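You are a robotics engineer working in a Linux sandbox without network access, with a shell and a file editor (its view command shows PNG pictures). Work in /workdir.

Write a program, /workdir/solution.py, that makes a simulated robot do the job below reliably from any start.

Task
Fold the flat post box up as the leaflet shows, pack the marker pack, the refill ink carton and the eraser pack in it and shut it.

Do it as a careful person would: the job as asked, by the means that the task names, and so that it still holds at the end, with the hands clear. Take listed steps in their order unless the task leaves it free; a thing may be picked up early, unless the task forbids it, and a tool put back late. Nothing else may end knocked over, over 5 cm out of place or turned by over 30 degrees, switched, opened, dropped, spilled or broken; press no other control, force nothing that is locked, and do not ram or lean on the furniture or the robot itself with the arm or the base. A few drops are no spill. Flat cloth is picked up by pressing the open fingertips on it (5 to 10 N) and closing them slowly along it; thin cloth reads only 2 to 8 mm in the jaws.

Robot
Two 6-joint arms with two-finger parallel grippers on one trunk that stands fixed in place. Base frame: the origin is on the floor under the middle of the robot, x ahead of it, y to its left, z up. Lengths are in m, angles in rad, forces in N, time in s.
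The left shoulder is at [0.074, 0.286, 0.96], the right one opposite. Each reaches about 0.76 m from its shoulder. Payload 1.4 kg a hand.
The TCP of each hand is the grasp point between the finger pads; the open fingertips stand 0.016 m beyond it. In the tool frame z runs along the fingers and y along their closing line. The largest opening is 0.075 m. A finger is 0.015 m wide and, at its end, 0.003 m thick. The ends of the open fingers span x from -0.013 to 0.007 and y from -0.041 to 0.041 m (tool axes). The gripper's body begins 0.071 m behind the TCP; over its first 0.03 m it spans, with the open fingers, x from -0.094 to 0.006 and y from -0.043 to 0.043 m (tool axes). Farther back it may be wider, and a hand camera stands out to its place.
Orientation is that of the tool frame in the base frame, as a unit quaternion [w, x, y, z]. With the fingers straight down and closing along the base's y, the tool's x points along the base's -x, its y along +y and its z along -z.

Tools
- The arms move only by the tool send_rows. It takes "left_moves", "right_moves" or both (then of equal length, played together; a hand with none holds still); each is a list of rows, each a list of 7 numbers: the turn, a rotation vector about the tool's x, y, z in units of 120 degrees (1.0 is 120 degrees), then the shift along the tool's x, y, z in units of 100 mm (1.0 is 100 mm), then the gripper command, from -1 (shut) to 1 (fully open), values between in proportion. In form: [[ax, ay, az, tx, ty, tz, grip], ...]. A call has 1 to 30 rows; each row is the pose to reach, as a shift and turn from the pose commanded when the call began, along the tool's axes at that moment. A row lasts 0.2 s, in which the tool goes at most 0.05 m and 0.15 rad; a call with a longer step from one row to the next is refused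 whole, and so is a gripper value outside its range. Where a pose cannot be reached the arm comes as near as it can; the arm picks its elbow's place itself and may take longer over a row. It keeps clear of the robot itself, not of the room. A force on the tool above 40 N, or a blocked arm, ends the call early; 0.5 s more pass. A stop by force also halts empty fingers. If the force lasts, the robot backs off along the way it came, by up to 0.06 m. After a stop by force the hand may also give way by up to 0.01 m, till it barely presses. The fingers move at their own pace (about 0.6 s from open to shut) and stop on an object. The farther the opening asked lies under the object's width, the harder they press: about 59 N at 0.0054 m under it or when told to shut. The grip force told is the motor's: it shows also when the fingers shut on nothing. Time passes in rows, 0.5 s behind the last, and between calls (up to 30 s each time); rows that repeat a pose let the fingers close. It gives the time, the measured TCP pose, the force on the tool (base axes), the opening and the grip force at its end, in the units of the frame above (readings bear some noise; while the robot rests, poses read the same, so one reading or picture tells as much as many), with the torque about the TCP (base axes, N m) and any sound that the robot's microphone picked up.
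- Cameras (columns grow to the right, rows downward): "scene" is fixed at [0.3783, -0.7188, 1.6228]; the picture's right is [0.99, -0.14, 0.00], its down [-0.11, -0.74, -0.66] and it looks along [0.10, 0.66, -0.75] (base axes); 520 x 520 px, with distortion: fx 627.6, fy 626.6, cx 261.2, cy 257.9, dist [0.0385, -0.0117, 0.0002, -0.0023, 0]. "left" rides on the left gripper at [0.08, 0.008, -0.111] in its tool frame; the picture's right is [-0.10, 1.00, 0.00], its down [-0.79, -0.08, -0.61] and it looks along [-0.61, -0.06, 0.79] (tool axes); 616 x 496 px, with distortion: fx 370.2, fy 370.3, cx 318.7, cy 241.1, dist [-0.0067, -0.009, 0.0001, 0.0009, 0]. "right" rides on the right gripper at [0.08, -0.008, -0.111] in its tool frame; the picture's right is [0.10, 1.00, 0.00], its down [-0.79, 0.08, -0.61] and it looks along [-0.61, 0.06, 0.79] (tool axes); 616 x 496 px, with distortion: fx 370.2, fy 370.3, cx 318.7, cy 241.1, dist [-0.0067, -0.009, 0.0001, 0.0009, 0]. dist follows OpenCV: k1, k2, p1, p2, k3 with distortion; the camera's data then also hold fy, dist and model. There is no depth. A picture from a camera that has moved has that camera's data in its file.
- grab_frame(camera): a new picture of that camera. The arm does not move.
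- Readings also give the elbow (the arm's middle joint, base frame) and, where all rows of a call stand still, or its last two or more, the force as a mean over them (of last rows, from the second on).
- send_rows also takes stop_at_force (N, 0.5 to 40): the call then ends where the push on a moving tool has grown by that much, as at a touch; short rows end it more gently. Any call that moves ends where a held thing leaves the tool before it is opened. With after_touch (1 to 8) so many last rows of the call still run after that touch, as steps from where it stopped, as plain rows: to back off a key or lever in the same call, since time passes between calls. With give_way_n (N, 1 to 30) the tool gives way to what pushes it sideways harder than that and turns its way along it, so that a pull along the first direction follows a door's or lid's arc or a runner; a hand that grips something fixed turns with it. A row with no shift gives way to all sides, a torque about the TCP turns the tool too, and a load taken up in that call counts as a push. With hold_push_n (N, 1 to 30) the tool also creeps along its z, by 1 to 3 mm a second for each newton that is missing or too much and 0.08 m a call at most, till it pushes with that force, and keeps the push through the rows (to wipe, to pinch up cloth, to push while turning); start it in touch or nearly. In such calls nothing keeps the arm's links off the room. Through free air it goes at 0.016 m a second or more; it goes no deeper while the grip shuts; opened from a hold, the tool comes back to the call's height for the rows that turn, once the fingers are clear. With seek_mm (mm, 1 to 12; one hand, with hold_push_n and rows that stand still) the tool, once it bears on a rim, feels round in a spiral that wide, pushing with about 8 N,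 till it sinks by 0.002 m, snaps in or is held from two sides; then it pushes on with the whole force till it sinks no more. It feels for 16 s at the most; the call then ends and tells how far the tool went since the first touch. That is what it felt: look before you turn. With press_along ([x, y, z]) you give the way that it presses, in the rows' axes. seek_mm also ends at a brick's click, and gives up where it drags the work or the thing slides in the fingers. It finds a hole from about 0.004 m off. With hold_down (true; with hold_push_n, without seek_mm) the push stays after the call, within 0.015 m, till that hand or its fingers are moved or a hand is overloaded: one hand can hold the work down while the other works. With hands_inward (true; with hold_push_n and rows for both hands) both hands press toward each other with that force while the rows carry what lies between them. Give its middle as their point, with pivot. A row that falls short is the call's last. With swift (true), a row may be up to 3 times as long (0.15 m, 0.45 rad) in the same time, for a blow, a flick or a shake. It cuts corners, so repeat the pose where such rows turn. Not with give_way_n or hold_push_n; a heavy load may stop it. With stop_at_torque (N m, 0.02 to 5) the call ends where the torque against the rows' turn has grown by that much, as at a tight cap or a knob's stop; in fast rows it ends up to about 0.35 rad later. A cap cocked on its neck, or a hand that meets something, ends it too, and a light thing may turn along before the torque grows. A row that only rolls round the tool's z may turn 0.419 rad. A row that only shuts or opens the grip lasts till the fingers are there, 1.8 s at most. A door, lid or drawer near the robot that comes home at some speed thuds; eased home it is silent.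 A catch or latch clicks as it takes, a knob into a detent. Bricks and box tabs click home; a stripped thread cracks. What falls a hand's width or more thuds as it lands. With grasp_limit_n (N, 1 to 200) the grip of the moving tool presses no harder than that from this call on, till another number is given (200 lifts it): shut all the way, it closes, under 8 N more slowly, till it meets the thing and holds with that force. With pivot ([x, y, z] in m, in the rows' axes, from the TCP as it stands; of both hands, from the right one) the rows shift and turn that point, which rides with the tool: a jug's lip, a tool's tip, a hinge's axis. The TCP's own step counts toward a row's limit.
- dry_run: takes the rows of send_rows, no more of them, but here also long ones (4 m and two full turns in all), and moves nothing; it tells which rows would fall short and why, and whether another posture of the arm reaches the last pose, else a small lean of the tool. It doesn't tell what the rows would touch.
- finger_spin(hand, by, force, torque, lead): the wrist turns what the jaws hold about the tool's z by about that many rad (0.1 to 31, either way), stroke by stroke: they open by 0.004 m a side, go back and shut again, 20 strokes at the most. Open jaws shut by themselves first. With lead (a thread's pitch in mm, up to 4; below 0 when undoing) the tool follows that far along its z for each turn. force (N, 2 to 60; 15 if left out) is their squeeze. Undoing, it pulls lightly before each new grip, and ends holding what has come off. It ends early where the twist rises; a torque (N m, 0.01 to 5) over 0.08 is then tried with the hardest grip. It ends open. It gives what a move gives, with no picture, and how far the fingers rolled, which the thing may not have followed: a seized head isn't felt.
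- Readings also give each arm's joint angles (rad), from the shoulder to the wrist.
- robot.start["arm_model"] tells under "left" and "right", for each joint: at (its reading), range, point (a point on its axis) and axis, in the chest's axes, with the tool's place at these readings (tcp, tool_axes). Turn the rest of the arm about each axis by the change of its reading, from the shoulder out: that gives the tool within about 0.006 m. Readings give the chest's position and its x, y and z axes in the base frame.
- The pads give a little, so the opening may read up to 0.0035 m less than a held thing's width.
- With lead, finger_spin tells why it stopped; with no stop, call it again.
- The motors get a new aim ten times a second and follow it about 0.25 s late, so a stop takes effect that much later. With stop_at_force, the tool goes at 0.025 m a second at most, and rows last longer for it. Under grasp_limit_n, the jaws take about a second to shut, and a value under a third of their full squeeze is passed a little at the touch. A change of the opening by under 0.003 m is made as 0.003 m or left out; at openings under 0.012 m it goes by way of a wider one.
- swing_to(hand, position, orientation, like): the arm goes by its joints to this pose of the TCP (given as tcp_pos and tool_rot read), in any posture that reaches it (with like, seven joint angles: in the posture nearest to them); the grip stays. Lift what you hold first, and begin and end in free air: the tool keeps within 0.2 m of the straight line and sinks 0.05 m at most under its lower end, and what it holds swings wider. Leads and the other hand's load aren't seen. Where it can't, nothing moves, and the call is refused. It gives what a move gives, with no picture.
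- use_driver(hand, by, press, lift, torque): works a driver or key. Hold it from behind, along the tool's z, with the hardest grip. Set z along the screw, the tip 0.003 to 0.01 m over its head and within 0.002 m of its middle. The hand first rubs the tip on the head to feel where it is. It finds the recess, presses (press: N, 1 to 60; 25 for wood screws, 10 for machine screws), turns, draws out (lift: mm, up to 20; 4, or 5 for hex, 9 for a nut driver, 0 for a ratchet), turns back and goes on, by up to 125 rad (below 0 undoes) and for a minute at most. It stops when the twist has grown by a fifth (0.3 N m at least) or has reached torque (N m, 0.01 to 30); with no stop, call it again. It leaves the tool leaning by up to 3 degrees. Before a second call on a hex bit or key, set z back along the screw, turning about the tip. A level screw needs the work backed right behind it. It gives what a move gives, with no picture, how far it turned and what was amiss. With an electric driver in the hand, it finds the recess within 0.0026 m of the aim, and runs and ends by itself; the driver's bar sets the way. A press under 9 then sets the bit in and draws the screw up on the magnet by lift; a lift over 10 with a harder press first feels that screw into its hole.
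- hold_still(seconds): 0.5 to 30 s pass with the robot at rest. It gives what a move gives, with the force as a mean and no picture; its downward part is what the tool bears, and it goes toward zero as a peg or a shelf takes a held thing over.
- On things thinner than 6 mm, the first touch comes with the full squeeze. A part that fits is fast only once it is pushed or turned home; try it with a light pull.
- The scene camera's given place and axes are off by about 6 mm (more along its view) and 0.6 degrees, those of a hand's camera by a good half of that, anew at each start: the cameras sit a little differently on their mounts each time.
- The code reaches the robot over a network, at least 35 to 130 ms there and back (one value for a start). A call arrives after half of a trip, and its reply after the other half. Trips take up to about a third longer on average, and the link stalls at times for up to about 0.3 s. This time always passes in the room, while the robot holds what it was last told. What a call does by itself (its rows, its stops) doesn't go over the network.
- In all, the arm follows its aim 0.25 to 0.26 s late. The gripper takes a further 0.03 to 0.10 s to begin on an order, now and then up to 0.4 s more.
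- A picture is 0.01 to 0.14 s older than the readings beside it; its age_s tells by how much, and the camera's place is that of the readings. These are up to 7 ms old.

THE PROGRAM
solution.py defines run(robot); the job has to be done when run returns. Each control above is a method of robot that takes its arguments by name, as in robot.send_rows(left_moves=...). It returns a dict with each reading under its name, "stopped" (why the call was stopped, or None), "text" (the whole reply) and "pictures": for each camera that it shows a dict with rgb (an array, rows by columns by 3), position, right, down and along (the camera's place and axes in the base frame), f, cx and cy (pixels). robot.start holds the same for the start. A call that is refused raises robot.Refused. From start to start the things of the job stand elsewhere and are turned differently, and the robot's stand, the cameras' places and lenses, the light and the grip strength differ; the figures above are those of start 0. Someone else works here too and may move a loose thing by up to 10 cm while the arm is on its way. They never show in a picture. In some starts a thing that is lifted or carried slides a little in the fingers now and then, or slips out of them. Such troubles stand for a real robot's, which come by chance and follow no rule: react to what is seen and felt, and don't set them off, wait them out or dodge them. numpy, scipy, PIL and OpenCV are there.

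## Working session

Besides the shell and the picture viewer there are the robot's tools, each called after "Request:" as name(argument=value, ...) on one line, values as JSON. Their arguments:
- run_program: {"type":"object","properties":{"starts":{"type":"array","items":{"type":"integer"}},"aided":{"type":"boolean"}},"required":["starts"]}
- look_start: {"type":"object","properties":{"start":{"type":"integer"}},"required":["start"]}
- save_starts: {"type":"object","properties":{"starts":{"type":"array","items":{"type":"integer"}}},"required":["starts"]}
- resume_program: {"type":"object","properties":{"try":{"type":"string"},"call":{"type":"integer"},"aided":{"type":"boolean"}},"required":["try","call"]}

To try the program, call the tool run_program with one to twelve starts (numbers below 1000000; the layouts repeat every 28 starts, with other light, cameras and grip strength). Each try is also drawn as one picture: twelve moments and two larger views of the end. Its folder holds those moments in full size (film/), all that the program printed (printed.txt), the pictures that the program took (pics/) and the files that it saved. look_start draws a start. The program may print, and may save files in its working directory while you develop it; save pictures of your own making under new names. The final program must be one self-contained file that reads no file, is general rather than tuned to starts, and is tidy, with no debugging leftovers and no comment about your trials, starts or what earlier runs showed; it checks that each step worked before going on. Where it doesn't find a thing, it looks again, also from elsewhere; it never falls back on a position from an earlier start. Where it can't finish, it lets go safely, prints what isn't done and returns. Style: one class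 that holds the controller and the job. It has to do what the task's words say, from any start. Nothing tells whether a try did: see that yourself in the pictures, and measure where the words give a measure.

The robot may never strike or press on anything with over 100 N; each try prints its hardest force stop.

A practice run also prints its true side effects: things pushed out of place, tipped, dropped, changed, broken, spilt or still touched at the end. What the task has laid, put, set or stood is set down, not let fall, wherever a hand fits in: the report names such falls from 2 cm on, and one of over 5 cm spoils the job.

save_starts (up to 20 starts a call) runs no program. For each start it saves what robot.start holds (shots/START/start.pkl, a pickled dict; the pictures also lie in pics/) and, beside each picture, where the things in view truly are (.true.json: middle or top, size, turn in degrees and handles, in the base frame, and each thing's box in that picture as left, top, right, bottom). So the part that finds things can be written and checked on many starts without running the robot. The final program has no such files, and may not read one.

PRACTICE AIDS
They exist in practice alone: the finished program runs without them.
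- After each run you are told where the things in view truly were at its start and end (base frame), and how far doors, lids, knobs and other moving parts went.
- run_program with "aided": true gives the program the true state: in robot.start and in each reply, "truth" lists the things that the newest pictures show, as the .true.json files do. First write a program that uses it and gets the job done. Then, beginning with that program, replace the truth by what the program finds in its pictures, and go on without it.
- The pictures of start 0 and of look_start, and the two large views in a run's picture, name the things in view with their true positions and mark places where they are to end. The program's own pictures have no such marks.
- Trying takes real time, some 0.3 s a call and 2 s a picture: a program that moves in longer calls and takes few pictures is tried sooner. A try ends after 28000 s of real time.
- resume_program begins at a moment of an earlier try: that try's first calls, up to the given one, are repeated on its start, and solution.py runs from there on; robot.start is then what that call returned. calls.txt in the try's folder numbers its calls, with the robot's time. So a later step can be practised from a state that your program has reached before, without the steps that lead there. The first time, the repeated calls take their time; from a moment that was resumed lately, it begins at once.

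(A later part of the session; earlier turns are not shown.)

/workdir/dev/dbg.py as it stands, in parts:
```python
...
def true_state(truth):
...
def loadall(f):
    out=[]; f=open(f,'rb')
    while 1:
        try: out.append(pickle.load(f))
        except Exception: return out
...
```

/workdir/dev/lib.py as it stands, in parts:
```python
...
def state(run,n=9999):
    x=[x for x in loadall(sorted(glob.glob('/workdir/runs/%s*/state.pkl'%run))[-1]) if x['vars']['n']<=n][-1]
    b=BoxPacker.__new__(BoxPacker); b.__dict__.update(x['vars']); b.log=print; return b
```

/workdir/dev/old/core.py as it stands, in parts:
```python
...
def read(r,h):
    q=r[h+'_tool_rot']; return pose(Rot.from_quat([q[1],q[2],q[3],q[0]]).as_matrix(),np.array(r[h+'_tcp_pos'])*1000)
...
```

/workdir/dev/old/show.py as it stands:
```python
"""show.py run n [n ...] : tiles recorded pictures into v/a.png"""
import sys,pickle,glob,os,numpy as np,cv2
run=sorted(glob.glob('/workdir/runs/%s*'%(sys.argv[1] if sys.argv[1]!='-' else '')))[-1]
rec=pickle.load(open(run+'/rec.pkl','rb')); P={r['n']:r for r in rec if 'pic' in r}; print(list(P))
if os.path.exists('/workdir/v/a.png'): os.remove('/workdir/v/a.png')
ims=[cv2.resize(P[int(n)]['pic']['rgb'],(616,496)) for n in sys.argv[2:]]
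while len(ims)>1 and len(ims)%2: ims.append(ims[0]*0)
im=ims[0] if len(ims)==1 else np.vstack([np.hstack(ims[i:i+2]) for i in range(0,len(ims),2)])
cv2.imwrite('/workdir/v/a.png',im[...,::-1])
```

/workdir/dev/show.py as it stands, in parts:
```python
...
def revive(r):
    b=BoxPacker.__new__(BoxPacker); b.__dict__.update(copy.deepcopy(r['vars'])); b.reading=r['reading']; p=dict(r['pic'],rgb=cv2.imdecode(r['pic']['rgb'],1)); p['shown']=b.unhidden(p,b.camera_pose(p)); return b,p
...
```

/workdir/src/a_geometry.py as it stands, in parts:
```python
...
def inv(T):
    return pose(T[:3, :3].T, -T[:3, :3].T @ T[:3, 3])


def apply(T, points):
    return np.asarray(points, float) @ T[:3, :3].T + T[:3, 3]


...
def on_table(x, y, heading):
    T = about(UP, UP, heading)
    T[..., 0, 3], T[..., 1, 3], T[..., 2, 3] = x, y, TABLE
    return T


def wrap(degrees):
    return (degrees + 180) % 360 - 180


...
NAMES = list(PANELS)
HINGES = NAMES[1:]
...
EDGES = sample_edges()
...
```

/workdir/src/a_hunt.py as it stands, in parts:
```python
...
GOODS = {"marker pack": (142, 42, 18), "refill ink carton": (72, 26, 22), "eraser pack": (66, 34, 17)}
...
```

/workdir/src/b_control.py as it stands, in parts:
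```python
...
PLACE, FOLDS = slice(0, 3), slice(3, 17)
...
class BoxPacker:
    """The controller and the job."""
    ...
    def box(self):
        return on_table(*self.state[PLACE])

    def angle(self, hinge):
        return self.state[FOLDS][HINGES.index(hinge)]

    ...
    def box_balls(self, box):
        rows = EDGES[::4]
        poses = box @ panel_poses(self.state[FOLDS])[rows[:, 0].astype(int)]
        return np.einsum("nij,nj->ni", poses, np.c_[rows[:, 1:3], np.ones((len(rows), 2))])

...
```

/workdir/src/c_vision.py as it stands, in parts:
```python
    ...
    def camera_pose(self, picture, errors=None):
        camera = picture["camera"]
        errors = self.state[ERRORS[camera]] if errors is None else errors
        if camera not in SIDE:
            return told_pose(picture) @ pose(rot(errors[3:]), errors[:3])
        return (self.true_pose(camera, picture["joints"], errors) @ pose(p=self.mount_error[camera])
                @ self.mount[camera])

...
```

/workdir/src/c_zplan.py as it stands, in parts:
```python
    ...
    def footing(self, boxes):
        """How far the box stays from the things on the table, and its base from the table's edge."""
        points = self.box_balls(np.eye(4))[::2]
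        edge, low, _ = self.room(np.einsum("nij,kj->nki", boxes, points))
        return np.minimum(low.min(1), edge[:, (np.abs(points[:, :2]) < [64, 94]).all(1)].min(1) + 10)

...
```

```bash
cd /workdir && cat dev/lg.py && cut -c1-230 runs/107_start47/log.txt | tail -120
```

```text
"""lg.py RUN [from [to]] : condensed log"""
import sys,glob,re
for f in sorted(glob.glob('/workdir/runs/%s/log.txt'%sys.argv[1].replace(':','_start'))):
    a,z=[*map(int,sys.argv[2:]),9999][:2] if sys.argv[2:] else (0,9999); n=0; out='\n### '+f.split('/')[-2]; said=set()
    for l in open(f):
        l=re.sub(r'\[ ','[',re.sub(r' +',' ',l.strip())); l=re.sub(r'\. ?\]',']',l); l=l.replace('. ',' ').replace('-0 ','0 ')
        m=re.match(r'(?:## )?(\d+) ',l); n=int(m[1]) if m else n
        if not a<=n<=z: continue
        if ' look ' in l:
            head,_,rest=l.partition(']'); bad=[]
            for x in rest.split():
                k=re.match(r'(\w+)=(-?\d+)\??(?:\((-?\d+)\))?',x)
                if k[3] and abs(int(k[2])-int(k[3]))>5 and (k[1],int(k[3])//4) not in said: bad.append(x); said.add((k[1],int(k[3])//4))
            e=max(abs(float(v)) for v in head.split('[')[1].split())
            if bad or 'FAIL' in l or e>14: out+=' <'+head.replace(' look','')+'] '+' '.join(bad)+'>'
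        elif l.startswith('way'): out+='\n'+(re.sub(r' (l|r)(eft|ight) \[.*',r' \1',l[4:]) if a==0 else re.sub(r' (l|r)(eft|ight) \[',r' \1[',l[4:]).replace('0.','.'))
        elif a==0 and (l.startswith('carry') or ' reach ' in l and '#' not in l or ' spot ' in l and ' in ' not in l or re.match(r'\d+ (slid|touch|catch|fence|hop|land) ',l)): out+=' c'*(l[0]=='c')
        elif '==' in l: out+=' @%d'%n
        elif l.startswith('##'): out+=' #'+re.sub(r'hand out of reach, approached as far as the arm can: row \d+ \(row \d+: the |stopped in row \d+ |; the comm.*|; sh.*|\[\'|\'\]','',l[2:])
        elif ' F [' in l:
            l=re.sub(r' F \[[^\]]*\]','',l); l=re.sub(r'(\d)\.\d',r'\1',l); l=re.sub(r' \[\d{3} [^\]]*\]','',l)
            if re.match(r'\d+ (grip|enter|swing|release|pull|stand|raise|turn) ',l): l=re.sub(r' [lr] \[.*?\]','',l) if 'grip' in l else re.sub(r' [lr] \[.*N','',l)
            if a==0 and re.match(r'\d+ (push|rock|bend|press) ',l): l=re.sub(r' [lr] \[.*?\] w\d+/',' ',l)
            out+=' |'+l.split(' ',1)[1]
        else: out+=('\n' if l[0] in 'cSCT' else ' ')+l
    print(out)
234 prise l [-82.5 -19.4  87.5] F [-5  3 -3] w44/1N [ 386.  149. -129.] ls=92 front=57 lfe=89 top=7 inner=5 tilt=2
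236 look l 0.79  [-6.  4.  1.] front=24(24) top=6?(1) inner=-6?(1)
way front left [ 0.6  0.4 -0.7]
238 look l 0.80  [-8.  4.  1.] top=6?(1) inner=-7?(1)
239 == front
253 bend l [-56.  -22.7  84.7] F [ 0 -9 14] w2/59N [ 390.  152. -129.] front=90 top=3 inner=1 tilt=0 rfe=90
255 look l 0.77  [-5.  4.  0.] front=47(49) top=10?(5) inner=2?(6) lfe=82(87)
carry to [511. 282. 243.] left 8 19 [361. 282. 111.]
260 look l 0.67  [-7.  3. -0.] top=8?(5) inner=4?(6) lfe=82(87)
264 look l 0.72  [-6.  7.  0.] top=7?(5) inner=6?(6) lfe=82(87)
carry to [333. 307. 363.] left 16 127 [408. 132. 387.]
267 look l 0.72  [-6.  6.  0.] top=7?(5) inner=6?(6) lfe=82(87)
272 look l 0.71  [-6.  3.  1.] top=7?(5) inner=6?(6) lfe=82(87)
carry to [383. 231. 375.] left 8 16 
274 look l 0.74  [-6.  4.  1.] top=7?(5) inner=6?(6)
278 look l 0.77  [-4.  5.  1.] top=7?(5) inner=6?(6)
way inner right [ 0.   0.6 -0.8] [15 92] [ 0.  0. -1.]
280 look l 0.75  [-4.  5.  1.] top=7?(5) inner=6?(6)
284 look r 0.55  [-9.  8. -0.] top=5?(5) inner=6?(6)
285 == inner
295 over r [-71.   -7.4  55.5] F [-2  3  3] w60/0N [388. 227.  16.] lfe=108 top=51 inner=14 rfe=98
301 roll r [-53.6   0.2  30.4] F [-3 -1  5] w30/2N [388. 227.  16.] front=89 lfe=90 top=97 rs=90 inner=39 rfe=90
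303 squeeze r [-56.6   1.7  24. ] F [4 4 0] w17/43N [388. 227.  16.] top=84 inner=81
305 squeeze r [-61.9  -3.9  10.6] F [12  9 -5] w9/59N [388. 227.  16.] top=74 inner=106
308 look l 0.61  [-5.  7.  1.] 
311 land l [-65.8  64.5  54.7] F [-1  2  7] w6/0N [386. 225.  15.] 
  ## 313 ['heard: click, click']
314 seat l [-66.1  65.4  52.8] F [-2  0 10] w6/0N r [-60.7  -4.3  10.9] F [-1 -1  0] w13/0N [386. 224.  15.] top=81 inner=98
317 look r 0.66  [ 2. 17.  0.] 
carry to [363. 141. 435.] left 16 0 
way back left [-0.2  0.  -1. ] [-15  92] [ 0.3  0.  -0.9]
327 look r 0.68  [-3.  6.  0.] 
331 look l 0.74  [-5.  4.  1.] 
332 == back
335 push l [236.7  17.    5.1] F [15  0  6] w44/6N [360. 140.  73.] 
337 rock l [238.5  19.8   6.5] F [9 2 7] w44/4N [360. 139.  73.] 
340 prise l [161.9  10.7 156.4] F [ 1  3 -4] w44/0N [359. 137.  72.] back=22 lid=39 flap=4
342 look l 0.78  [-3.  5.  0.] back=0(3) lid=15 flap=1?(1)
way back left [-0.6 -0.4 -0.7]
344 look l 0.74  [-5.  5.  1.] flap=-0(1)
345 == back
351 look l 0.76  [-5.  5.  1.] back=6(7) lid=8(7) flap=55(57)
carry to [330. 246. 398.] left 16 0 
way left wing left [ 0.  -0.7 -0.7] [-58 -55] [ 0.   0.6 -0.8]
368 look l 0.84  [-5.  3. -0.] 
369 == left wing
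376 bend l [179.1  68.8  24.1] F [-5  3  1] w74/1N [333. 241.  37.] back=0 lid=4 lw=85 flap=56
379 press l [181.2  54.7   5.3] F [ 3 -2 19] w20/0N [333. 241.  37.] lid=0 lw=172
381 look l 0.83  [-6.  6. -0.] back=4(5) lid=7?(5) lw=94(95)
carry to [327. 147. 445.] left 16 19 [527.  97. 517.]
387 look l 0.72  [-3.  3.  0.] lid=8(5)
carry to [526.  97. 517.] left 16 9 
way right wing left [-0.1  0.7 -0.7] [-58  55] [-0.  -0.6 -0.8]
407 look l 0.72  [-6.  2.  0.] 
408 == right wing
415 bend l [182.6 -63.5  23.5] F [ 2 -1  0] w74/0N [529.  94. 157.] lid=2 lw=95 rw=82
418 press l [179.9 -47.2   6.3] F [ 1  0 18] w17/1N [529.  94. 157.] lid=0 rw=172
420 look l 0.71  [-4.  3.  0.] back=6(5) lid=5(5) rw=94(96)
420 REFIND
424 look s 0.00 FAILED [-4.  3.  0.] lbe=88? rbe=88?
426 look l 0.80  [-2.  3.  1.] lbe=93(92) rbe=88(88)
429 spot marker r [-3.  2.  0.]
way marker pack right [ 0.  -0.6 -0.8]
432 == marker pack
434 spot marker r [-1.  2.  0.]
437 reach [2.4 1.5 0.9] [-0.6 -0.6  5.7] [530.  94. 157.] back=5 lid=5 rw=96
off [0. 2. 4.]
443 lower r [30.5  3.4 10. ] F [ 5 11  6] w41/15N [530.  94. 157.] 
445 REFIND
447 look s 0.00 FAILED [-3.  3.  1.] 
449 spot marker l [-2.  2.  2.] in [25.  6. 12.] -1 0
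452 spot refill r [-1.  1.  0.]
way refill ink carton right [ 0.  -0.6 -0.8]
455 == refill ink carton
457 spot refill r [-2.  0.  0.]
460 reach [2.5 1.5 2.6] [-0.6 -1.1  4.8] [530.  95. 157.] 
off [ 0. -2.  0.]
466 lower r [-20.   36.    9.5] F [1 0 4] w25/15N [530.  95. 157.] 
468 REFIND
470 look s 0.00 FAILED [-6.  5. -1.] 
472 spot marker l [-2.  3.  1.] in [26.  6. 12.] -1 0
472 spot refill l [-0.  2.  2.] in [-20.  36.  14.] -2 0
475 spot eraser r [-2.  2.  0.]
carry to [329.  72. 411.] left 16 0 
485 look l 0.66  [-7.  4.  0.] 
way eraser pack right [ 0.  -0.1 -1. ]
489 look r 0.72  [-6.  4.  0.] 
490 == eraser pack
492 spot eraser r [-3. -1.  0.]
495 reach [-1.3 -1.1 -0.8] [0.6 0.3 5.2] [337.  66.  51.] 
498 look r 0.68  [-6.  4.  0.] 
off [0. 2. 4.]
501 lower r [-24.7 -27.8  10.5] F [ 4 -1  3] w33/9N [337.  66.  51.] 
503 REFIND
505 look s 0.00 FAILED [-4.  7.  1.] 
507 spot marker l [ 0. -1.  0.] in [27.  6. 12.] 0 0
507 spot refill l [-2. -0. -0.] in [-21.  36.  14.] -1 0
507 spot eraser l [-0. -2.  0.] in [-23. -34.  11.] 0 0
way lid left [-0.5 -0.4 -0.7] [-55.5 -40. ] [ 0.6  0.5 -0.6]
515 look l 0.74  [-6.  2.  0.] 
516 == shut
524 half l [37.8 -0.7 80.6] F [ 4 -2  1] w0/46N r [-57.7 -28.7  55.5] F [-7  1 16] w7/0N [336.  65.  51.] back=91 lid=44 rbe=91
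527 slide l [22.3 -1.8 83.1] F [ 5 -3 -1] w0/46N [336.  65.  51.] lid=55
529 slid l [23.8 -1.5 82.1] F [ 1 -1  4] w0/45N r [-58.6 -28.3  54.4] F [-5  1 16] w7/0N [336.  65.  51.] 
box slid [329.8  66.7 410.6]
532 look r 0.86  [-3.  2.  0.] lid=57(55) flap=58(56)
535 touch r [-26.7  -4.  118. ] F [1 1 4] w55/0N [336.  65.  51.] 
537 catch r [-30.7  -3.6 103.8] F [1 0 3] w55/0N [336.  65.  51.] lid=61 flap=62
540 fence l [101.4   2.   12.9] F [ 4  3 27] w75/0N r [-30.6  -3.6 103.7] F [1 1 3] w55/0N [336.  65.  51.] 
553 tuck r [-27.2  -3.5  69.6] F [-9 -1 23] w55/4N [336.  65.  51.] back=85 lbe=89 lid=75 flap=81
561 tuck r [-22.8  -2.4  62.2] F [ 2 -2  4] w55/1N [337.  65.  51.] lid=81 flap=93
563 hop r [-60.4  -3.3  75.2] F [6 1 0] w66/0N [336.  65.  51.] lid=94 flap=85
567 home r [-70.4  -2.4  48.6] F [-5  0  7] w66/0N [337.  65.  51.] 
574 spot marker l FAILED
574 spot refill l FAILED
574 spot eraser l FAILED
574 REFIND
576 look s 0.00 FAILED [-3.  2. -0.] back=88 lid=96? flap=84 lw=92 rw=92
578 look l 0.79  [-4.  2.  0.] back=87(88) lid=95(96) flap=84(84) lw=92(93) rw=92
The box is folded, packed and shut.
```

```bash
cd /workdir && cat dev/lib.py dev/show.py; wc -l runs/107_start45/log.txt; grep -nE "==|carry|##|Stopped|NO WAY|REFUSED|DRAW" runs/107_start45/log.txt | cut -c1-200
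```

```text
"""offline helpers: loads src/*.py and dbg.py"""
import glob,pickle,sys,os,json,time
for _f in sorted(glob.glob('/workdir/src/*.py')): pass
exec(''.join(open(f).read() for f in sorted(glob.glob('/workdir/src/*.py'))))
exec(open('/workdir/dev/dbg.py').read())
class Still:
    def __init__(s,n): s.start=pickle.load(open(f'/workdir/shots/{n%28}/start.pkl','rb'))
def overlay(b,p,scale=1):
    im=p['rgb'].copy(); C=b.camera_pose(p); m=b.unhidden(p,C); im[m==0]//=2; im=cv2.resize(im,None,fx=scale,fy=scale,interpolation=cv2.INTER_CUBIC)
    for x in project(p,C,visible_cuts(b.box@panel_poses(b.state[FOLDS]),C[:3,3])[0]):
        x=((x+.5)*scale-1).round().astype(int)
        if 0<=x[0]<im.shape[1]-1 and 0<=x[1]<im.shape[0]-1: im[x[1]:x[1]+2,x[0]:x[0]+2]=(255,0,255)
    return im
def tile(ims,n=2,size=(616,496)):
    ims=[cv2.resize(i,size,interpolation=cv2.INTER_AREA) for i in ims]; n=min(n,len(ims))
    while len(ims)%n: ims.append(ims[0]*0)
    cv2.imwrite('/workdir/v/a.png',np.vstack([np.hstack(ims[i:i+n]) for i in range(0,len(ims),n)])[...,::-1])
if os.path.exists('/workdir/v/a.png'): os.remove('/workdir/v/a.png')
def state(run,n=9999):
    x=[x for x in loadall(sorted(glob.glob('/workdir/runs/%s*/state.pkl'%run))[-1]) if x['vars']['n']<=n][-1]
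    b=BoxPacker.__new__(BoxPacker); b.__dict__.update(x['vars']); b.log=print; return b
"""show.py run n [n ...] : tiles recorded pictures (n+ : with overlay before the fit) into v/a.png"""
exec(open('/workdir/dev/lib.py').read())
def recs(run):
    run=sorted(glob.glob('/workdir/runs/%s*'%(run if run!='-' else '')))[-1]; return {r['n']:r for r in loadall(run+'/rec.pkl')}
def revive(r):
    b=BoxPacker.__new__(BoxPacker); b.__dict__.update(copy.deepcopy(r['vars'])); b.reading=r['reading']; p=dict(r['pic'],rgb=cv2.imdecode(r['pic']['rgb'],1)); p['shown']=b.unhidden(p,b.camera_pose(p)); return b,p
if __name__=='__main__' and sys.argv[0].endswith('show.py'):
    P=recs(sys.argv[1]); ims=[]
    if len(sys.argv)<3: print(*['%d%s'%(n,r['pic']['camera'][0]) for n,r in P.items()])
    for a in sys.argv[2:]:
        b,p=revive(P[int(a.rstrip('+f'))])
        if a[-1]=='f': b.fit(p)
        ims.append(overlay(b,p) if a[-1] in '+f' else p['rgb'])
    if ims: tile(ims,2 if len(ims)<5 else 3,(616,496) if len(ims)<3 else (462,372))
301 runs/107_start45/log.txt
1:carry to [346. 236. 109.] left 16 0 
5:28 == right side
12:carry to [395. 172.   2.] left 16 1 
18:78 == left side
28:119 == right front ear
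30:carry to [375. 193.  50.] left 16 0 
36:141 == left back ear
40:150 == right back ear
42:carry to [369. 320. -54.] left 16 0 
47:177 == left front ear
49:carry to [ 339.  363. -100.] left 16 10 [ 364.  213. -124.]
51:carry to [ 344.  240. -111.] left 16 3 
57:212 == front
64:224 == front
65:  ## 233 ['stopped in row 5 (right hand): the arm was blocked; the commanded pose is now the measured one']
68:carry to [321. 369. -88.] left 16 48 [396. 144.  20.]
71:carry to [395. 144.  20.] left 16 48 
77:268 == inner
84:  ## 297 ['heard: click, click']
87:carry to [350. 165.  70.] left 16 0 
93:317 == back
100:330 == back
102:carry to [324. 252.  22.] left 16 0 
108:354 == left wing
112:carry to [329. 130.  94.] left 16 14 [529. 155. 142.]
115:carry to [535. 154. 142.] left 16 10 
121:394 == right wing
123:  ## 404 ['stopped in row 23 (left hand): the force on the tool passed its limit at 40 N (the readings are from after the']
130:carry to [386. 155. 132.] left 16 0 
135:429 == marker pack
148:453 == refill ink carton
162:478 == eraser pack
174:carry to [362. 150.  96.] left 16 1 
180:509 == shut
190:  ## 548 ['stopped in row 5 (right hand): the held thing left the tool; the commanded pose is now the measured one']
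199:588 == shut
217:632 == shut
226:  ## 661 ['stopped in row 4 (right hand): the held thing left the tool; the commanded pose is now the measured one']
228:  ## 671 ['stopped in row 12 (right hand): the held thing left the tool; the commanded pose is now the measured one']
249:715 == shut
258:  ## 745 ['stopped in row 1 (right hand): the held thing left the tool; the commanded pose is now the measured one']
274:785 == shut
286:815 == shut
301:Stopped: the lid does not stay shut. Not done: shutting the box.
```

```bash
cd /workdir && cat > dev/board.py <<'E'
"""board.py run : when the board moved"""
exec(open('/workdir/dev/lib.py').read())
for f in sorted(glob.glob('/workdir/runs/%s*/rec.pkl'%sys.argv[1])):
    last=None; out=[]; n0=0
    for r in loadall(f):
        t=[t for t in r['truth'] or [] if 'board' in t['name']]
        if t:
            p=np.r_[np.array(t[0]['centre'][:2])*1000,t[0]['yaw']]
            if last is None: out.append('%d %s'%(r['n'],p.round())); last=p
            elif np.abs(p-last).max()>2.5: out.append('%d..%d %s'%(n0,r['n'],p.round())); last=p
            n0=r['n']
        if r['vars']['tray'] is not None and not any('est' in o for o in out): out.append('est %s'%r['vars']['tray'])
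    print(f.split('/')[-2],*out,sep=' | ')
E
python dev/board.py 107; python dev/board.py 106; sed -n 118,301p runs/107_start45/log.txt | cut -c1-200 | grep -v "^off"
```

```text
107_start42 | 6 [ 380. -111.   28.] | est [ 380. -120.  115.] | 471..488 [ 363. -111.   34.]
107_start43 | 6 [ 427. -153. -180.] | est [ 440. -176.   90.]
107_start44 | 6 [ 548. -182.  149.] | est [ 552. -204.   60.] | 135..307 [ 558. -186.  146.]
107_start45 | 9 [ 501. -110. -112.] | est [ 500. -112.  155.] | 657..670 [ 502. -115. -110.] | 670..673 [ 519. -154.  -97.] | 677..732 [ 526. -167.  -92.] | 740..755 [ 527. -170.  -91.] | 755..761 [ 553. -207.  -78.]
107_start46 | 3 [ 499. -228.   35.] | est [ 488. -244.  125.] | 325..367 [ 515. -234.   29.] | 409..424 [ 475. -239.   43.]
107_start47 | 6 [ 472. -175.  -17.] | est [ 480. -176.   70.] | 187..424 [ 448. -221.   -2.]
107_start48 | 3 [ 421. -188.  -16.] | est [ 420. -200.   70.]
107_start49 | 9 [416. -32. 103.] | est [420. -44.  10.]
106_start35 | 9 [ 486.  -67. -159.] | est [488. -88. 110.] | 148..321 [ 493.  -72. -162.]
106_start36 | 9 [534. -79. 131.] | est [544. -92.  40.]
106_start37 | 3 [ 445. -210.   98.] | est [ 440. -220.   10.]
106_start38 | 6 [ 453. -191.   83.] | est [ 460. -192.  170.]
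106_start39 | 6 [ 555. -166.  163.] | est [ 552. -168.   70.] | 142..276 [ 553. -170.  165.]
106_start40 | 3 [ 462. -255.  176.] | est [ 460. -284.   85.]
106_start41 | 3 [ 458. -263.   40.] | est [ 456. -264.  130.]
106_start60 | 6 [ 510. -236.  -57.] | est [ 520. -252.   35.]
way right wing left [-0.7  0.5 -0.6] [-58  55] [-0.  -0.6 -0.8]
389 look r 0.79  [-8. -5. -1.] 
393 look l 0.79  [-10.  -8.  -1.] 
394 == right wing
402 bend l [176.1 -52.   27.8] F [ 0 -2 -3] w73/1N [542. 160. 144.] lw=95 lid=4 rw=86
  ## 404 ['stopped in row 23 (left hand): the force on the tool passed its limit at 40 N (the readings are from after the']
405 press l [168.4 -51.5  14.2] F [1 1 0] w19/1N [545. 160. 143.] lid=0 rw=154
407 look l 0.80  [-10.  -6.  -1.] 
409 REFIND
411 look s 0.77  [-6. -2.  0.] lbe=86 rbe=83(88) rw=94(86)
413 look l 0.73  [-7. -5. -0.] lbe=89(92) rbe=86(88)
416 spot marker r [-14.  -7.   0.]
carry to [386. 155. 132.] left 16 0 
419 look l 0.77  [-7. -7. -1.] 
425 look l 0.80  [-7. -4. -0.] 
way marker pack right [ 0.  -0.6 -0.8]
428 look r 0.75  [-6. -3. -1.] 
429 == marker pack
431 spot marker r [-12. -13.  -0.]
434 reach [-0.7 -2.4 -2. ] [ 0.  -0.6  6. ] [391. 157. 133.] back=8 lid=6 rw=86
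437 look r 0.60  [-6. -3. -1.] 
440 lower r [26.4 17.3 12. ] F [ 0 -1  4] w41/9N [392. 157. 133.] 
442 REFIND
444 look s 0.76  [-6. -5. -0.] rw=92(86)
446 look l 0.77  [-7. -5. -1.] 
446 spot marker l [-7. -6.  0.] in [21.  4. 12.] -1 0
449 spot refill r [-10.  -8.  -0.]
way refill ink carton left [ 0.  -0.4 -0.9]
452 look l 0.76  [-7. -5. -1.] 
453 == refill ink carton
455 spot refill l [-10. -11.  -1.]
458 reach [ 0.2  2.9 -5.5] [ 0.2 -2.2 17.2] [391. 157. 133.] lbe=89
462 look l 0.74  [-7. -4. -1.] 
465 lower l [-20.9  43.3  15.7] F [-2  1  7] w26/11N [391. 157. 133.] 
467 REFIND
469 look s 0.77  [-7. -4. -0.] rw=91(86)
471 look l 0.71  [-7. -4. -1.] 
471 spot marker l [-7. -6. -1.] in [22.  4. 12.] -1 0
471 spot refill l [-8. -4.  0.] in [-23.  39.  14.] -1 0
474 spot eraser r [-9. -6.  0.]
way eraser pack left [ 0.  -0.1 -1. ]
477 look l 0.82  [-7. -4. -1.] 
478 == eraser pack
480 spot eraser l [-10. -10.  -0.]
483 reach [ 1.9  1.7 -3.1] [ 0.1 -0.1 11.8] [392. 156. 133.] 
486 look l 0.78  [-7. -4. -1.] 
489 lower l [-19.5 -29.8   9.3] F [3 1 7] w34/10N [392. 156. 133.] 
491 REFIND
493 look s 0.77  [-7. -4. -0.] 
495 look l 0.73  [-8. -4. -1.] 
495 spot marker l [-8. -5.  0.] in [28.  6. 12.] 3 0
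495 spot refill l [-8. -4. -0.] in [-21.  39.  14.] 0 0
495 spot eraser l [-2. -8. -1.] in [-19. -37.  11.] 0 0
carry to [362. 150.  96.] left 16 1 
497 look l 0.62  [-8. -4. -1.] 
501 look l 0.72  [-9. -5. -1.] 
way lid left [-0.6 -0.  -0.8] [-55.5 -40. ] [ 0.6 -0.3 -0.7]
504 look r 0.69  [-9. -4. -1.] 
508 look l 0.63  [-11.  -5.  -1.] 
509 == shut
519 half l [31.4 11.9 80. ] F [ 8  1 12] w0/45N r [-60.9 -35.6  45.9] F [-5  1 16] w8/0N [371. 155.  97.] lbe=96 back=91 lid=41 rw=81
522 slide l [30.2 12.  81.8] F [12  3  4] w0/44N [371. 153.  97.] lbe=98
524 slid l [32.6 12.4 81.4] F [2 1 4] w0/45N r [-61.5 -35.8  45. ] F [-4 -1 15] w8/0N [371. 153.  97.] 
box slid [360.2 149.3  95.7]
527 look r 0.74  [-7. -2. -1.] lid=40(40) flap=58(57) lbe=89(95) rbe=86(94) rw=88(81)
530 touch r [-19.1  15.2 136.2] F [ 4 -4  4] w55/0N [371. 153.  97.] lbe=95 flap=65 rbe=94
532 catch r [-24.4  16.9 106.1] F [ 6 -6  2] w55/0N [371. 153.  97.] flap=57
535 fence l [100.5   7.3  11.6] F [ 4 -1 18] w75/0N r [-23.6  17.1 105.8] F [ 6 -4  1] w55/1N [371. 152.  98.] 
547 tuck r [19.3 14.1 65.5] F [0 0 6] w55/4N [371. 150.  98.] back=82 lid=45 flap=90 rbe=89
  ## 548 ['stopped in row 5 (right hand): the held thing left the tool; the commanded pose is now the measured one']
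559 tuck r [42.5  5.2 65.3] F [ 4 -3  6] w55/2N [361. 117.  99.] back=58 lid=60 flap=85
572 tuck r [50.9  1.4 64.2] F [ 2 -1  5] w55/1N [356. 108.  99.] back=52 lid=58 flap=92
574 REFIND
578 look s 0.61  [-6. 27. -1.] back=50(46) lid=53(28) flap=5?(57) lw=91(95) rw=90(81)
580 look l 0.60  [-7. -4. -1.] back=50(46) lid=24(28) flap=62(57) lw=93(95) rw=87(81)
way lid left [-0.6 -0.  -0.8] [-55.5   0. ] [ 0.7 -0.  -0.7]
583 look r 0.56  [-8. -4. -1.] back=50(42) rw=89(81)
587 look l 0.41  [-9.  4. -1.] flap=61(55) rw=89(81)
588 == shut
597 half l [40.9  7.5 74.1] F [ 3 -3  3] w0/39N r [-62.2  13.5  45.3] F [-3  0 16] w7/0N [371.  95.  90.] back=88 lid=44 flap=55 rbe=90
600 slide l [36.   6.8 78.2] F [ 7  0 -2] w0/39N [371.  93.  91.] back=91 lid=41 tilt=2 rbe=92
602 slid l [39.3  7.1 75.8] F [2 4 0] w0/39N r [-62.4  13.7  44.8] F [-2 -1 15] w7/0N [371.  94.  90.] tilt=0 rbe=90
box slid [363.1  98.4  89.5]
605 look r 0.00 FAILED [-8.  5. -1.] lid=56(41) flap=61?(55)
606 REFIND
609 look s 0.74  [-7. -4. -1.] back=46?(50) lid=36?(30) flap=55(55) lw=92(95) rw=87(81)
611 look l 0.66  [-5. -4. -1.] back=46(53) lid=43(35) flap=62(60) lw=92(95) rw=89(81)
way lid left [-0.6 -0.  -0.8] [-55.5   0. ] [ 0.7 -0.  -0.7]
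614 look r 0.46  [-6. -3. -0.] lid=43(30)
618 look l 0.00 FAILED [-6. -3. -0.] lid=43(30) rw=91(81)
618 REFIND
622 look s 0.66  [-8. -3. -1.] lid=43(30) rw=91(81)
624 look l 0.58  [-4. -3. -2.] back=47(53) lid=42(34) rw=89(81)
way lid left [-0.6 -0.  -0.8] [-55.5   0. ] [ 0.7 -0.  -0.7]
627 look r 0.42  [-5. -2. -1.] lid=42(30) flap=63(57)
631 look l 0.41  [-7. -5. -1.] lid=42(30) flap=63(57) rw=90(81)
632 == shut
641 half l [35.2  9.8 81.3] F [12 -1  6] w0/41N r [-55.7   9.6  47.8] F [-7 -1 15] w7/0N [365.  87.  94.] lbe=105 tilt=5 flap=57 rbe=103
644 slide l [36.1 10.9 78.2] F [12  0  4] w0/41N [365.  88.  94.] tilt=3
646 slid l [40.3 10.9 74.4] F [1 2 2] w0/42N r [-56.6   9.2  47.9] F [-2 -2 15] w7/0N [365.  90.  94.] lbe=93 tilt=0 rbe=92
box slid [355.5  87.   93.7]
649 look r 0.71  [-7. -2. -1.] lid=40(41) flap=64(57)
652 touch r [-15.8   7.5 133.3] F [ 0 -2  4] w55/0N [364.  89.  94.] flap=67 rbe=90
654 catch r [-25.2   8.9 105.3] F [2 1 2] w56/0N [364.  89.  94.] flap=58
657 fence l [98.9  8.6 11.3] F [ 4 -1 20] w74/0N r [-24.5   9.3 105.2] F [ 3 -2  1] w55/1N [364.  89.  94.] 
  ## 661 ['stopped in row 4 (right hand): the held thing left the tool; the commanded pose is now the measured one']
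670 tuck r [20.5  5.1 60.8] F [ 5 -4  8] w55/4N [364.  83.  95.] back=82 lid=44 flap=77
  ## 671 ['stopped in row 12 (right hand): the held thing left the tool; the commanded pose is now the measured one']
673 hop r [17.4  6.2 75.2] F [0 4 0] w66/3N [364.  22.  96.] back=84 lid=29 flap=66
677 home r [36.7  5.3 55.6] F [ 9 -3 18] w66/6N [365.  21.  96.] back=57 lid=62 flap=69
679 REFIND
683 look s 0.55  [-5. 90. -4.] back=86 lid=73 flap=71?(57) lw=93 rw=92
685 look l 0.00 FAILED [-3. 91. -6.] back=87(48) lid=73(33) flap=72?(58) lw=91(95) rw=92(80)
688 look r 0.49  [-6. 93. -1.] back=88(48) lid=64(33) flap=63(57) lw=94(95) rw=92(80)
way lid left [-0.6 -0.  -0.8] [-55.5   0. ] [ 0.7 -0.  -0.7]
690 look r 0.00 FAILED [-6. 93. -1.] back=88(48) lid=64(33) flap=63(57) rw=92(80)
690 REFIND
692 look s 0.67  [-9. -4.  0.] flap=75(57)
694 look l 0.72  [-6. -6. -1.] rw=86(80)
way lid left [-0.6 -0.  -0.8] [-55.5   0. ] [ 0.7 -0.  -0.7]
697 look r 0.66  [-6. -6. -1.] 
701 look l 0.69  [ -8. -36.  -0.] back=49(60)
701 REFIND
705 look s 0.75  [-9. -6. -1.] 
707 look l 0.66  [-7. -5. -1.] flap=53(58) rw=88(80)
way lid left [-0.6 -0.  -0.8] [-55.5   0. ] [ 0.7 -0.  -0.7]
710 look r 0.70  [-7. -5. -1.] 
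714 look l 0.57  [-17. -13.  -1.] back=50(60)
715 == shut
724 half l [40.1 18.4 68.3] F [25  0 20] w0/44N r [-56.9   9.9  47.5] F [-7  0 16] w7/0N [366.  -1.  95.] lbe=110 back=91 lid=41 rs=89 flap=57 rw=76 rbe=110
727 slide l [41.5 17.7 70.2] F [15  3  4] w0/44N [366.  -1.  95.] 
729 slid l [44.6 18.7 69. ] F [5 1 5] w0/45N r [-57.4   9.5  47.8] F [-6  2 16] w6/0N [366.  -1.  95.] lbe=106 rbe=106
box slid [348.7  -4.8  92.9]
732 look r 0.65  [-17.  -4.  -1.] lid=37(41) flap=54?(57)
735 touch r [-14.3  17.3 140.2] F [ 0 -1  2] w55/0N [366.  -2.  95.] lbe=97 rbe=97
737 catch r [-26.8  18.7 104.8] F [1 0 3] w55/0N [366.  -2.  95.] 
740 fence l [99.2 17.2 12.4] F [ 5  1 19] w75/0N r [-26.2  19.  104.4] F [2 0 3] w55/0N [366.  -2.  95.] 
  ## 745 ['stopped in row 1 (right hand): the held thing left the tool; the commanded pose is now the measured one']
755 tuck r [20.3 17.  60.8] F [ 4 -1  8] w55/5N [367.  -7.  96.] back=81 lid=45 flap=86
757 hop r [20.5 18.1 74.9] F [ 8 -9 -1] w65/2N [373. -72.  98.] lbe=93 back=84 lid=29 flap=70
761 home r [40.3 19.5 55.4] F [ 5 -1 19] w66/5N [374. -73.  99.] back=54 lid=65
763 REFIND
767 look s 0.51  [-9. 86. -3.] back=84 lid=68 flap=87 lw=93 rw=92
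769 look l 0.00 FAILED [ 1. 87. -2.] back=85(49) lid=80(34) flap=82(57) lw=92(95) rw=92(74)
772 look r 0.53  [-22.  94.  -4.] back=83(46) lid=69(33) flap=59(57) lw=94(95) rw=92(74)
way lid left [-0.6 -0.  -0.8] [-55.5   0. ] [ 0.7 -0.  -0.7]
774 look r 0.00 FAILED [-22.  94.  -4.] back=83(45) lid=69(33) rw=92(74)
774 REFIND
776 look s 0.65  [-9. -3. -1.] 
778 look r 0.72  [-9. -3. -0.] flap=56(58) rw=83(74)
way lid left [-0.6 -0.  -0.8] [-55.5  40. ] [ 0.7 -0.  -0.7]
780 look r 0.74  [-9. -4. -1.] 
784 look l 0.00 FAILED [-9. -3. -1.] back=46(37) rw=83(74)
785 == shut
794 half l [24.6  7.6 64.1] F [-2 -2 -3] w0/41N r [-56.8  51.3  49.1] F [-1 -1 13] w7/0N [372. -81. 102.] back=12 lid=33 flap=117 rbe=88
797 slide l [13.7 12.  67.5] F [-1 -3 -2] w0/41N [372. -81. 102.] 
799 slid l [16.3 13.1 65.2] F [-3 -3  0] w0/41N r [-56.9  51.6  49.1] F [ 0 -1 13] w7/0N [372. -81. 102.] 
box slid [362.1 -84.3 101.5]
802 look r 0.00 FAILED [-9. -4. -0.] back=89(12) lid=56(33) flap=57?(63) rw=83(74)
803 REFIND
806 look s 0.47  [ -7. -10.   5.] back=49 lid=42 flap=55?(48) lw=92 rw=92
808 look r 0.73  [-9. -2. -0.] back=9(12) lid=32(26) flap=48 lw=96(95) rw=78
way lid left [-0.6 -0.  -0.8] [-55.5  40. ] [ 0.7 -0.  -0.7]
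810 look r 0.71  [-8. -3. -0.] 
814 look l 0.67  [-11.  -5.   0.] 
815 == shut
825 half l [31.5 14.6 82.9] F [11  3 15] w0/45N r [-56.5  51.2  48.8] F [-3 -1 15] w8/0N [379. -32.  98.] back=90 lid=42 flap=49 rbe=90
828 slide l [29.4 15.2 84. ] F [13  0 10] w0/44N [379. -32.  98.] lbe=94 rbe=94
830 slid l [31.6 14.6 84.7] F [-2 -6  5] w0/45N r [-57.1  51.2  48.9] F [-2  0 14] w7/0N [379. -32.  98.] 
box slid [364.7 -32.6 100.7]
833 look r 0.67  [-10.  -4.  -1.] lid=40(42) flap=47?(49) rbe=87(93)
836 touch r [-19.2   5.6 139. ] F [-1  0  3] w55/0N [379. -32.  98.] lbe=93 flap=58 rbe=92
838 catch r [-26.4   7.4 105.3] F [ 1 -1  4] w55/0N [379. -32.  98.] flap=63
841 fence l [99.4 12.1 12.6] F [ 5  2 20] w75/0N r [-26.1   7.3 105.3] F [1 0 4] w55/1N [379. -32.  98.] 
852 tuck r [17.2  2.8 62.2] F [ 3 -3  6] w55/3N [381. -36.  99.] back=82 lid=49 flap=116
854 hop r [18.4  3.6 77. ] F [ 4 -2  0] w65/2N [392. -97. 102.] lid=32 flap=95
858 home r [35.3  4.5 59. ] F [ 3  4 26] w65/5N [392. -97. 102.] back=58 lid=62
860 REFIND
864 look s 0.67  [-10.  -3.  -2.] back=93 lid=84 flap=80? lw=92 rw=92
866 look r 0.72  [-9. -2. -0.] back=42(46) lid=40(33) flap=65(68) lw=94(95) rw=84(70)
Stopped: the lid does not stay shut. Not done: shutting the box.
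```

```bash
cd /workdir && cat > dev/board2.py <<'E'
"""board2.py run : true gap between the box and the board at each picture, and the estimated one"""
exec(open('/workdir/dev/lib.py').read())
for f in sorted(glob.glob('/workdir/runs/%s*/rec.pkl'%sys.argv[1])):
    B=None; G={}; print('##',f.split('/')[-2]); ta={}; tp=None; lastline=None
    for r in loadall(f):
        for t in r['truth'] or []:
            p=np.r_[np.array(t['centre'][:2])*1000,t['yaw']] if 'yaw' in t else None
            if 'board' in t['name']:
                if B is not None and np.abs(p-B).max()>2: print(r['n'],'BOARD',(p-B).round())
                B=p; size=np.array(t['size'])*1000
            if t['name'] in GOODS:
                if t['name'] in G and np.abs(p-G[t['name']]).max()>2 and r['n']<int(sys.argv[2]): print(r['n'],t['name'],(p-G[t['name']]).round())
                G[t['name']]=p
        p,a=true_state(r['truth'] or []); ta.update(a)
        if p is not None: tp=p
        if B is None or tp is None or r['vars']['tray'] is None: continue
        b=BoxPacker.__new__(BoxPacker); b.__dict__.update(r['vars']); b.state=b.state.copy()
        est=b.footing(b.box[None])[0]
        b.state[FOLDS]=[ta.get(h,b.angle(h)) for h in HINGES]
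        P=b.box_balls(on_table(*tp))[:,:3]; L=apply(inv(on_table(*B)),P); d=np.linalg.norm(np.maximum(np.abs(L[:,:2])-size[:2]/2,0),axis=1)
        i=d.argmin(); line=(round(d[i]/4),)
        if d[i]<25 and line!=lastline: print(r['n'],r['pic']['camera'][0],'gap %.0f z %.0f'%(d[i],L[i,2]),NAMES[int(EDGES[::4][i,0])],'est %.0f'%est,tp.round())
        lastline=line
    print('size',size)
E
python dev/board2.py 107_start47 425; python dev/board2.py 107_start46 425;  python dev/board2.py 107_start42 425; python dev/board2.py 107_start44 400; python dev/board2.py 106_start35 400; python dev/lg.py 107:47 170 330 | cut -c1-400
```

```text
## 107_start47
## 107_start46
## 107_start42
## 107_start44
## 106_start35

### 107_start47
carry to [409 271 252] left 16 1
right front ear l[0 0 -1] [205 -60] [-.4 -.2 -.9] @192
left front ear l[0 0 -1] @201
carry to [377 146 229] left 16 3
front l[.2 0 -1] [15 92] [-.6 0 -.8] @227 |push l [-133 -32 5] w45/5N lbe=93 lfe=83 rs=83 rbe=89 rfe=85 |rock l [-134 -34 7] w45/4N front=3 |prise l [-82 -19 87] w44/1N ls=92 front=57 lfe=89 top=7 inner=5 tilt=2 <236 l 0.79 [-6 4 1] inner=-6?(1)>
front l[.6 .4 -.7] @239 |bend l [-56 -22 84] w2/59N front=90 top=3 inner=1 tilt=0 rfe=90
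carry to [511 282 243] left 8 19 [361 282 111]
carry to [333 307 363] left 16 127 [408 132 387]
carry to [383 231 375] left 8 16
inner r[0 .6 -.8] [15 92] [0 0 -1] @285 |over r [-71 -7 55] w60/0N lfe=108 top=51 inner=14 rfe=98 |roll r [-53 0 30] w30/2N front=89 lfe=90 top=97 rs=90 inner=39 rfe=90 |squeeze r [-56 1 24] w17/43N top=84 inner=81 |squeeze r [-61 -3 10] w9/59N top=74 inner=106 |land l [-65 64 54] w6/0N # 313 heard: click, click |seat l [-66 65 52] w6/0N r [-60 -4 10] w13/0N top=81 inner=98 <317 r 0.66 [2 17 0] >
carry to [363 141 435] left 16 0
back l[-.2 0 -1] [-15 92] [.3 0 -.9]Traceback (most recent call last):
  File "/workdir/dev/board2.py", line 7, in <module>
    p=np.r_[np.array(t['centre'][:2])*1000,t['yaw']] if 'yaw' in t else None
                     ~^^^^^^^^^^
KeyError: 'centre'
Traceback (most recent call last):
  File "/workdir/dev/board2.py", line 7, in <module>
    p=np.r_[np.array(t['centre'][:2])*1000,t['yaw']] if 'yaw' in t else None
                     ~^^^^^^^^^^
KeyError: 'centre'
Traceback (most recent call last):
  File "/workdir/dev/board2.py", line 7, in <module>
    p=np.r_[np.array(t['centre'][:2])*1000,t['yaw']] if 'yaw' in t else None
                     ~^^^^^^^^^^
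KeyError: 'centre'
Traceback (most recent call last):
  File "/workdir/dev/board2.py", line 7, in <module>
    p=np.r_[np.array(t['centre'][:2])*1000,t['yaw']] if 'yaw' in t else None
                     ~^^^^^^^^^^
KeyError: 'centre'
Traceback (most recent call last):
  File "/workdir/dev/board2.py", line 7, in <module>
    p=np.r_[np.array(t['centre'][:2])*1000,t['yaw']] if 'yaw' in t else None
                     ~^^^^^^^^^^
KeyError: 'centre'
```

```bash
cd /workdir && sed -i "s/if 'yaw' in t else None/if 'yaw' in t and 'centre' in t else None/" dev/board2.py; python dev/board2.py 107_start47 425; python dev/board2.py 107_start46 425;  python dev/board2.py 107_start42 425; python dev/board2.py 107_start44 400; python dev/board2.py 106_start35 400
```

```text
## 107_start47
14 l gap 11 z 1 right side est 18 [343. 117.  11.]
157 l gap 20 z 1 inner est 28 [411. 163.  96.]
172 l gap 23 z 1 inner est 29 [411. 166.  96.]
219 marker pack [-46. -42.  15.]
219 eraser pack [ -1. -47.  15.]
219 l gap 20 z 1 left wing est 26 [ 387.  147. -130.]
226 l gap 24 z 1 left wing est 30 [ 385.  151. -130.]
230 l gap 21 z 1 left wing est 30 [ 386.  151. -130.]
232 refill ink carton [-25. -51.  15.]
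234 l gap 17 z 2 left wing est 30 [ 386.  149. -129.]
424 BOARD [-24. -46.  15.]
size [200. 260.   9.]
## 107_start46
364 marker pack [24. -2. -6.]
364 refill ink carton [15. -5. -6.]
364 eraser pack [ 10. -12.  -6.]
367 BOARD [16. -6. -6.]
418 marker pack [-58. -17.  15.]
418 refill ink carton [-38.  -8.  14.]
418 eraser pack [-26.   9.  15.]
424 BOARD [-40.  -5.  14.]
size [200. 260.   9.]
## 107_start42
14 l gap 14 z 1 right front ear est 23 [337. 191.  31.]
28 l gap 18 z 1 right front ear est 12 [364. 216.  35.]
44 l gap 0 z 1 right front ear est 11 [366. 197.  35.]
216 l gap 12 z 1 inner est 18 [377. 230. 132.]
231 l gap 14 z 5 inner est 18 [378. 232. 132.]
235 l gap 20 z 27 inner est 18 [378. 236. 133.]
241 l gap 15 z 3 front est 18 [397. 190. 145.]
251 r gap 12 z 3 front est 10 [396. 188. 144.]
268 r gap 15 z 36 front est 10 [399. 188. 144.]
334 l gap 24 z 49 front est 36 [397. 139.  81.]
392 l gap 24 z 3 back est 12 [529. 118. 152.]
488 BOARD [-17.   0.   6.]
488 l gap 15 z 50 right side est 41 [312. 143.  23.]
511 s gap 14 z 50 right side est 43 [309. 141.  21.]
526 l gap 7 z 50 top est 16 [362. 118.  92.]
542 s gap 2 z 98 flap est 13 [362. 118.  92.]
567 s gap 4 z 50 top est 11 [360. 117.  91.]
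size [200. 260.   9.]
## 107_start44
166 marker pack [ 0. -5.  1.]
166 refill ink carton [-1. -4.  1.]
166 eraser pack [-2. -4.  1.]
166 l gap 22 z 1 left wing est 34 [ 438.  173. -112.]
215 marker pack [ 7.  3. -4.]
215 refill ink carton [11. -1. -4.]
215 eraser pack [17. -2. -4.]
307 BOARD [10. -4. -3.]
346 l gap 21 z 47 front est 38 [588. 104. 127.]
353 l gap 22 z 47 front est 36 [587. 105. 127.]
487 s gap 24 z 49 front est 28 [498.  55. 142.]
size [200. 260.   9.]
## 106_start35
192 marker pack [ 3. -5. -3.]
192 refill ink carton [ 8. -6. -3.]
192 eraser pack [10. -3. -3.]
192 l gap 0 z 50 right side est 13 [432. 157.  17.]
225 l gap 1 z 1 left wing est 14 [ 365.  258. -124.]
257 l gap 2 z 1 left wing est 18 [ 369.  261. -124.]
269 l gap 5 z 1 back est 16 [444. 190.  -4.]
318 l gap 25 z 43 front est 38 [378. 177.  56.]
321 BOARD [ 7. -5. -3.]
523 l gap 20 z 43 front est 30 [402. 134. 101.]
572 s gap 4 z 43 front est 27 [403. 116. 101.]
size [200. 260.   9.]
```

```bash
cd /workdir && grep -nE "carry|==|DRAW|##" runs/107_start46/log.txt | sed -n 14,40p | cut -c1-150; python dev/lg.py 107:46 360 430 | cut -c1-500; python dev/lg.py 107:42 465 500 | cut -c1-500
cat > /tmp/tr.py <<'E'
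exec(open('/workdir/dev/show.py').read().split("if __name__")[0])
for f in sorted(glob.glob('/workdir/runs/10[67]_*/rec.pkl')):
    R=loadall(f); B=[np.r_[np.array(t['centre'][:2])*1000,t['yaw']] for r in R for t in r['truth'] or [] if 'board' in t['name']][0]
    i=[k for k,r in enumerate(R) if r['vars']['tray'] is not None][0]; v=R[i]['vars']; e0=v['state'][:3]-v['tp']
    o=[]
    for k in (i+3,i+12,i+40,len(R)//2):
        w=R[k]['vars']; b,p=revive([r for r in R if r['pic']['camera']=='scene'][0]); b.state=v['state']; C0=b.camera_pose(p); b.state=w['state']; C1=b.camera_pose(p)
        d=C1[:3,:3]@C0[:3,:3].T@(np.r_[v['tray'][:2],740]-C0[:3,3]); q=C1[:3,3]+d*(740-C1[2,3])/d[2]
        o+=[(q[:2]-B[:2]-(w['state'][:2]-w['tp'][:2])).round()]
    print(f.split('/')[-2],(v['tray'][:2]-B[:2]).round(),round(wrap(2*(v['tray'][2]-B[2]-90))/2),'box',e0[:2].round(),'later',(w['state'][:2]-w['tp'][:2]).round(),'rel',*o)
E
python /tmp/tr.py
```

```text
87:  ## 313 ['heard: click, click']
90:carry to [450.  26.  97.] left 16 0 
96:334 == back
103:347 == back
105:carry to [604.  30. 144.] left 16 0 
111:372 == left wing
117:387 == right wing
125:carry to [427.  27. 132.] left 16 0 
130:422 == marker pack
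144:447 == refill ink carton
158:470 == eraser pack
170:carry to [459.  50. 109.] right 16 0 
175:503 == shut

### 107_start46
left wing l[-.4 -.6 -.7] [-58 55] [0 -.6 -.8] @372 |bend l w73/0N inner=102 back=0 lw=79 lid=1 flap=56 |press l w17/1N lw=172 <384 l 0.70 [-8 -7 -1] lid=11(5)>
right wing l[-.7 .5 -.6] @387 |bend l w74/1N rw=81 lw=96 lid=3 |press l w19/0N rw=172 lid=0 400 REFIND 409 spot marker r [-11 -7 -0]
carry to [427 27 132] left 16 0
marker pack r[0 -.4 -.9] @422 424 spot marker r [-9 -6 -1] 426 spot marker r [-8 -7 -2] 429 reach [1.2 -0.9 -1.3] [-0.2 1.1 4.9] [438 32 133] back=6 rw=93 lid=6

### 107_start42 468 spot marker l [-4 -3 -1] in [30 3 12] -1 0 468 spot refill l [-3 -4 -1] in [-18 42 14] 0 0 471 spot eraser r [-8 -1 0]
carry to [299 191 -290] left 16 0 [299 141 -338]
carry to [304 141 -338] left 16 0
eraser pack r[0 .4 -.9] @493 495 spot eraser r [-6 -6 -1] 497 spot eraser r [-6 -5 -0] 500 reach [1.5 -1.5 1.1] [-0.4 0.4 5.3] [312 143 23]
106_start35 [  2. -21.] -1 box [-5. -0.] later [-8. -7.] rel [  8. -19.] [  8. -19.] [  7. -24.] [  7. -14.]
106_start36 [ 10. -13.] -1 box [6. 1.] later [2. 2.] rel [  1. -11.] [  3. -12.] [  8. -15.] [  3. -18.]
106_start37 [ -5. -10.] 2 box [-4. -2.] later [-1.  2.] rel [ 0. -7.] [ -1. -10.] [  0. -12.] [ -2. -10.]
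106_start38 [ 7. -1.] -3 box [ 0. -0.] later [ 1. -0.] rel [ 8. -1.] [ 5. -4.] [ 8. -2.] [ 9. -3.]
106_start39 [-3. -2.] -3 box [-3.  2.] later [-6.  4.] rel [ 2. -1.] [ 1. -6.] [ 3. -3.] [ 1. -5.]
106_start40 [ -2. -29.] -1 box [-3. -5.] later [-2. -1.] rel [  2. -22.] [ -0. -25.] [ -0. -21.] [ -2. -31.]
106_start41 [-2. -1.] 0 box [-4. -0.] later [-4. -2.] rel [4. 3.] [ 2. -3.] [ 5. -2.] [2. 0.]
106_start60 [ 10. -16.] 2 box [ 9. -2.] later [11. -7.] rel [ -1. -15.] [ -1. -11.] [ -1. -11.] [ -4. -11.]
107_start42 [ 0. -9.] -3 box [-2. -0.] later [-5.  0.] rel [ 7. 20.] [9. 5.] [  2. -23.] [  2. -11.]
107_start43 [ 13. -23.] 0 box [ 2. -4.] later [ 1. -2.] rel [ 11. -20.] [  8. -20.] [ 13. -21.] [ 11. -22.]
107_start44 [  4. -22.] 1 box [ 3. -4.] later [ -1. -10.] rel [  2. -16.] [  4. -19.] [  4. -17.] [  4. -13.]
107_start45 [-1. -2.] -3 box [ 0. -4.] later [-7. -5.] rel [2. 3.] [2. 3.] [4. 3.] [-2.  1.]
107_start46 [-11. -16.] 0 box [-2. -3.] later [-5. -4.] rel [ -7. -10.] [ -8. -14.] [ -6. -15.] [ -7. -13.]
107_start47 [ 8. -1.] -3 box [-4.  3.] later [-4.  8.] rel [16. -4.] [15. -7.] [16. -9.] [ 14. -10.]
107_start48 [ -1. -12.] -4 box [-0. -2.] later [-5. -5.] rel [ 2. -9.] [ 2. -8.] [  1. -10.] [ 0. -9.]
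107_start49 [  4. -12.] -3 box [ 4. -3.] later [ 0. -5.] rel [ 6. -4.] [  4. -10.] [ 3. -9.] [ 2. -9.]
```

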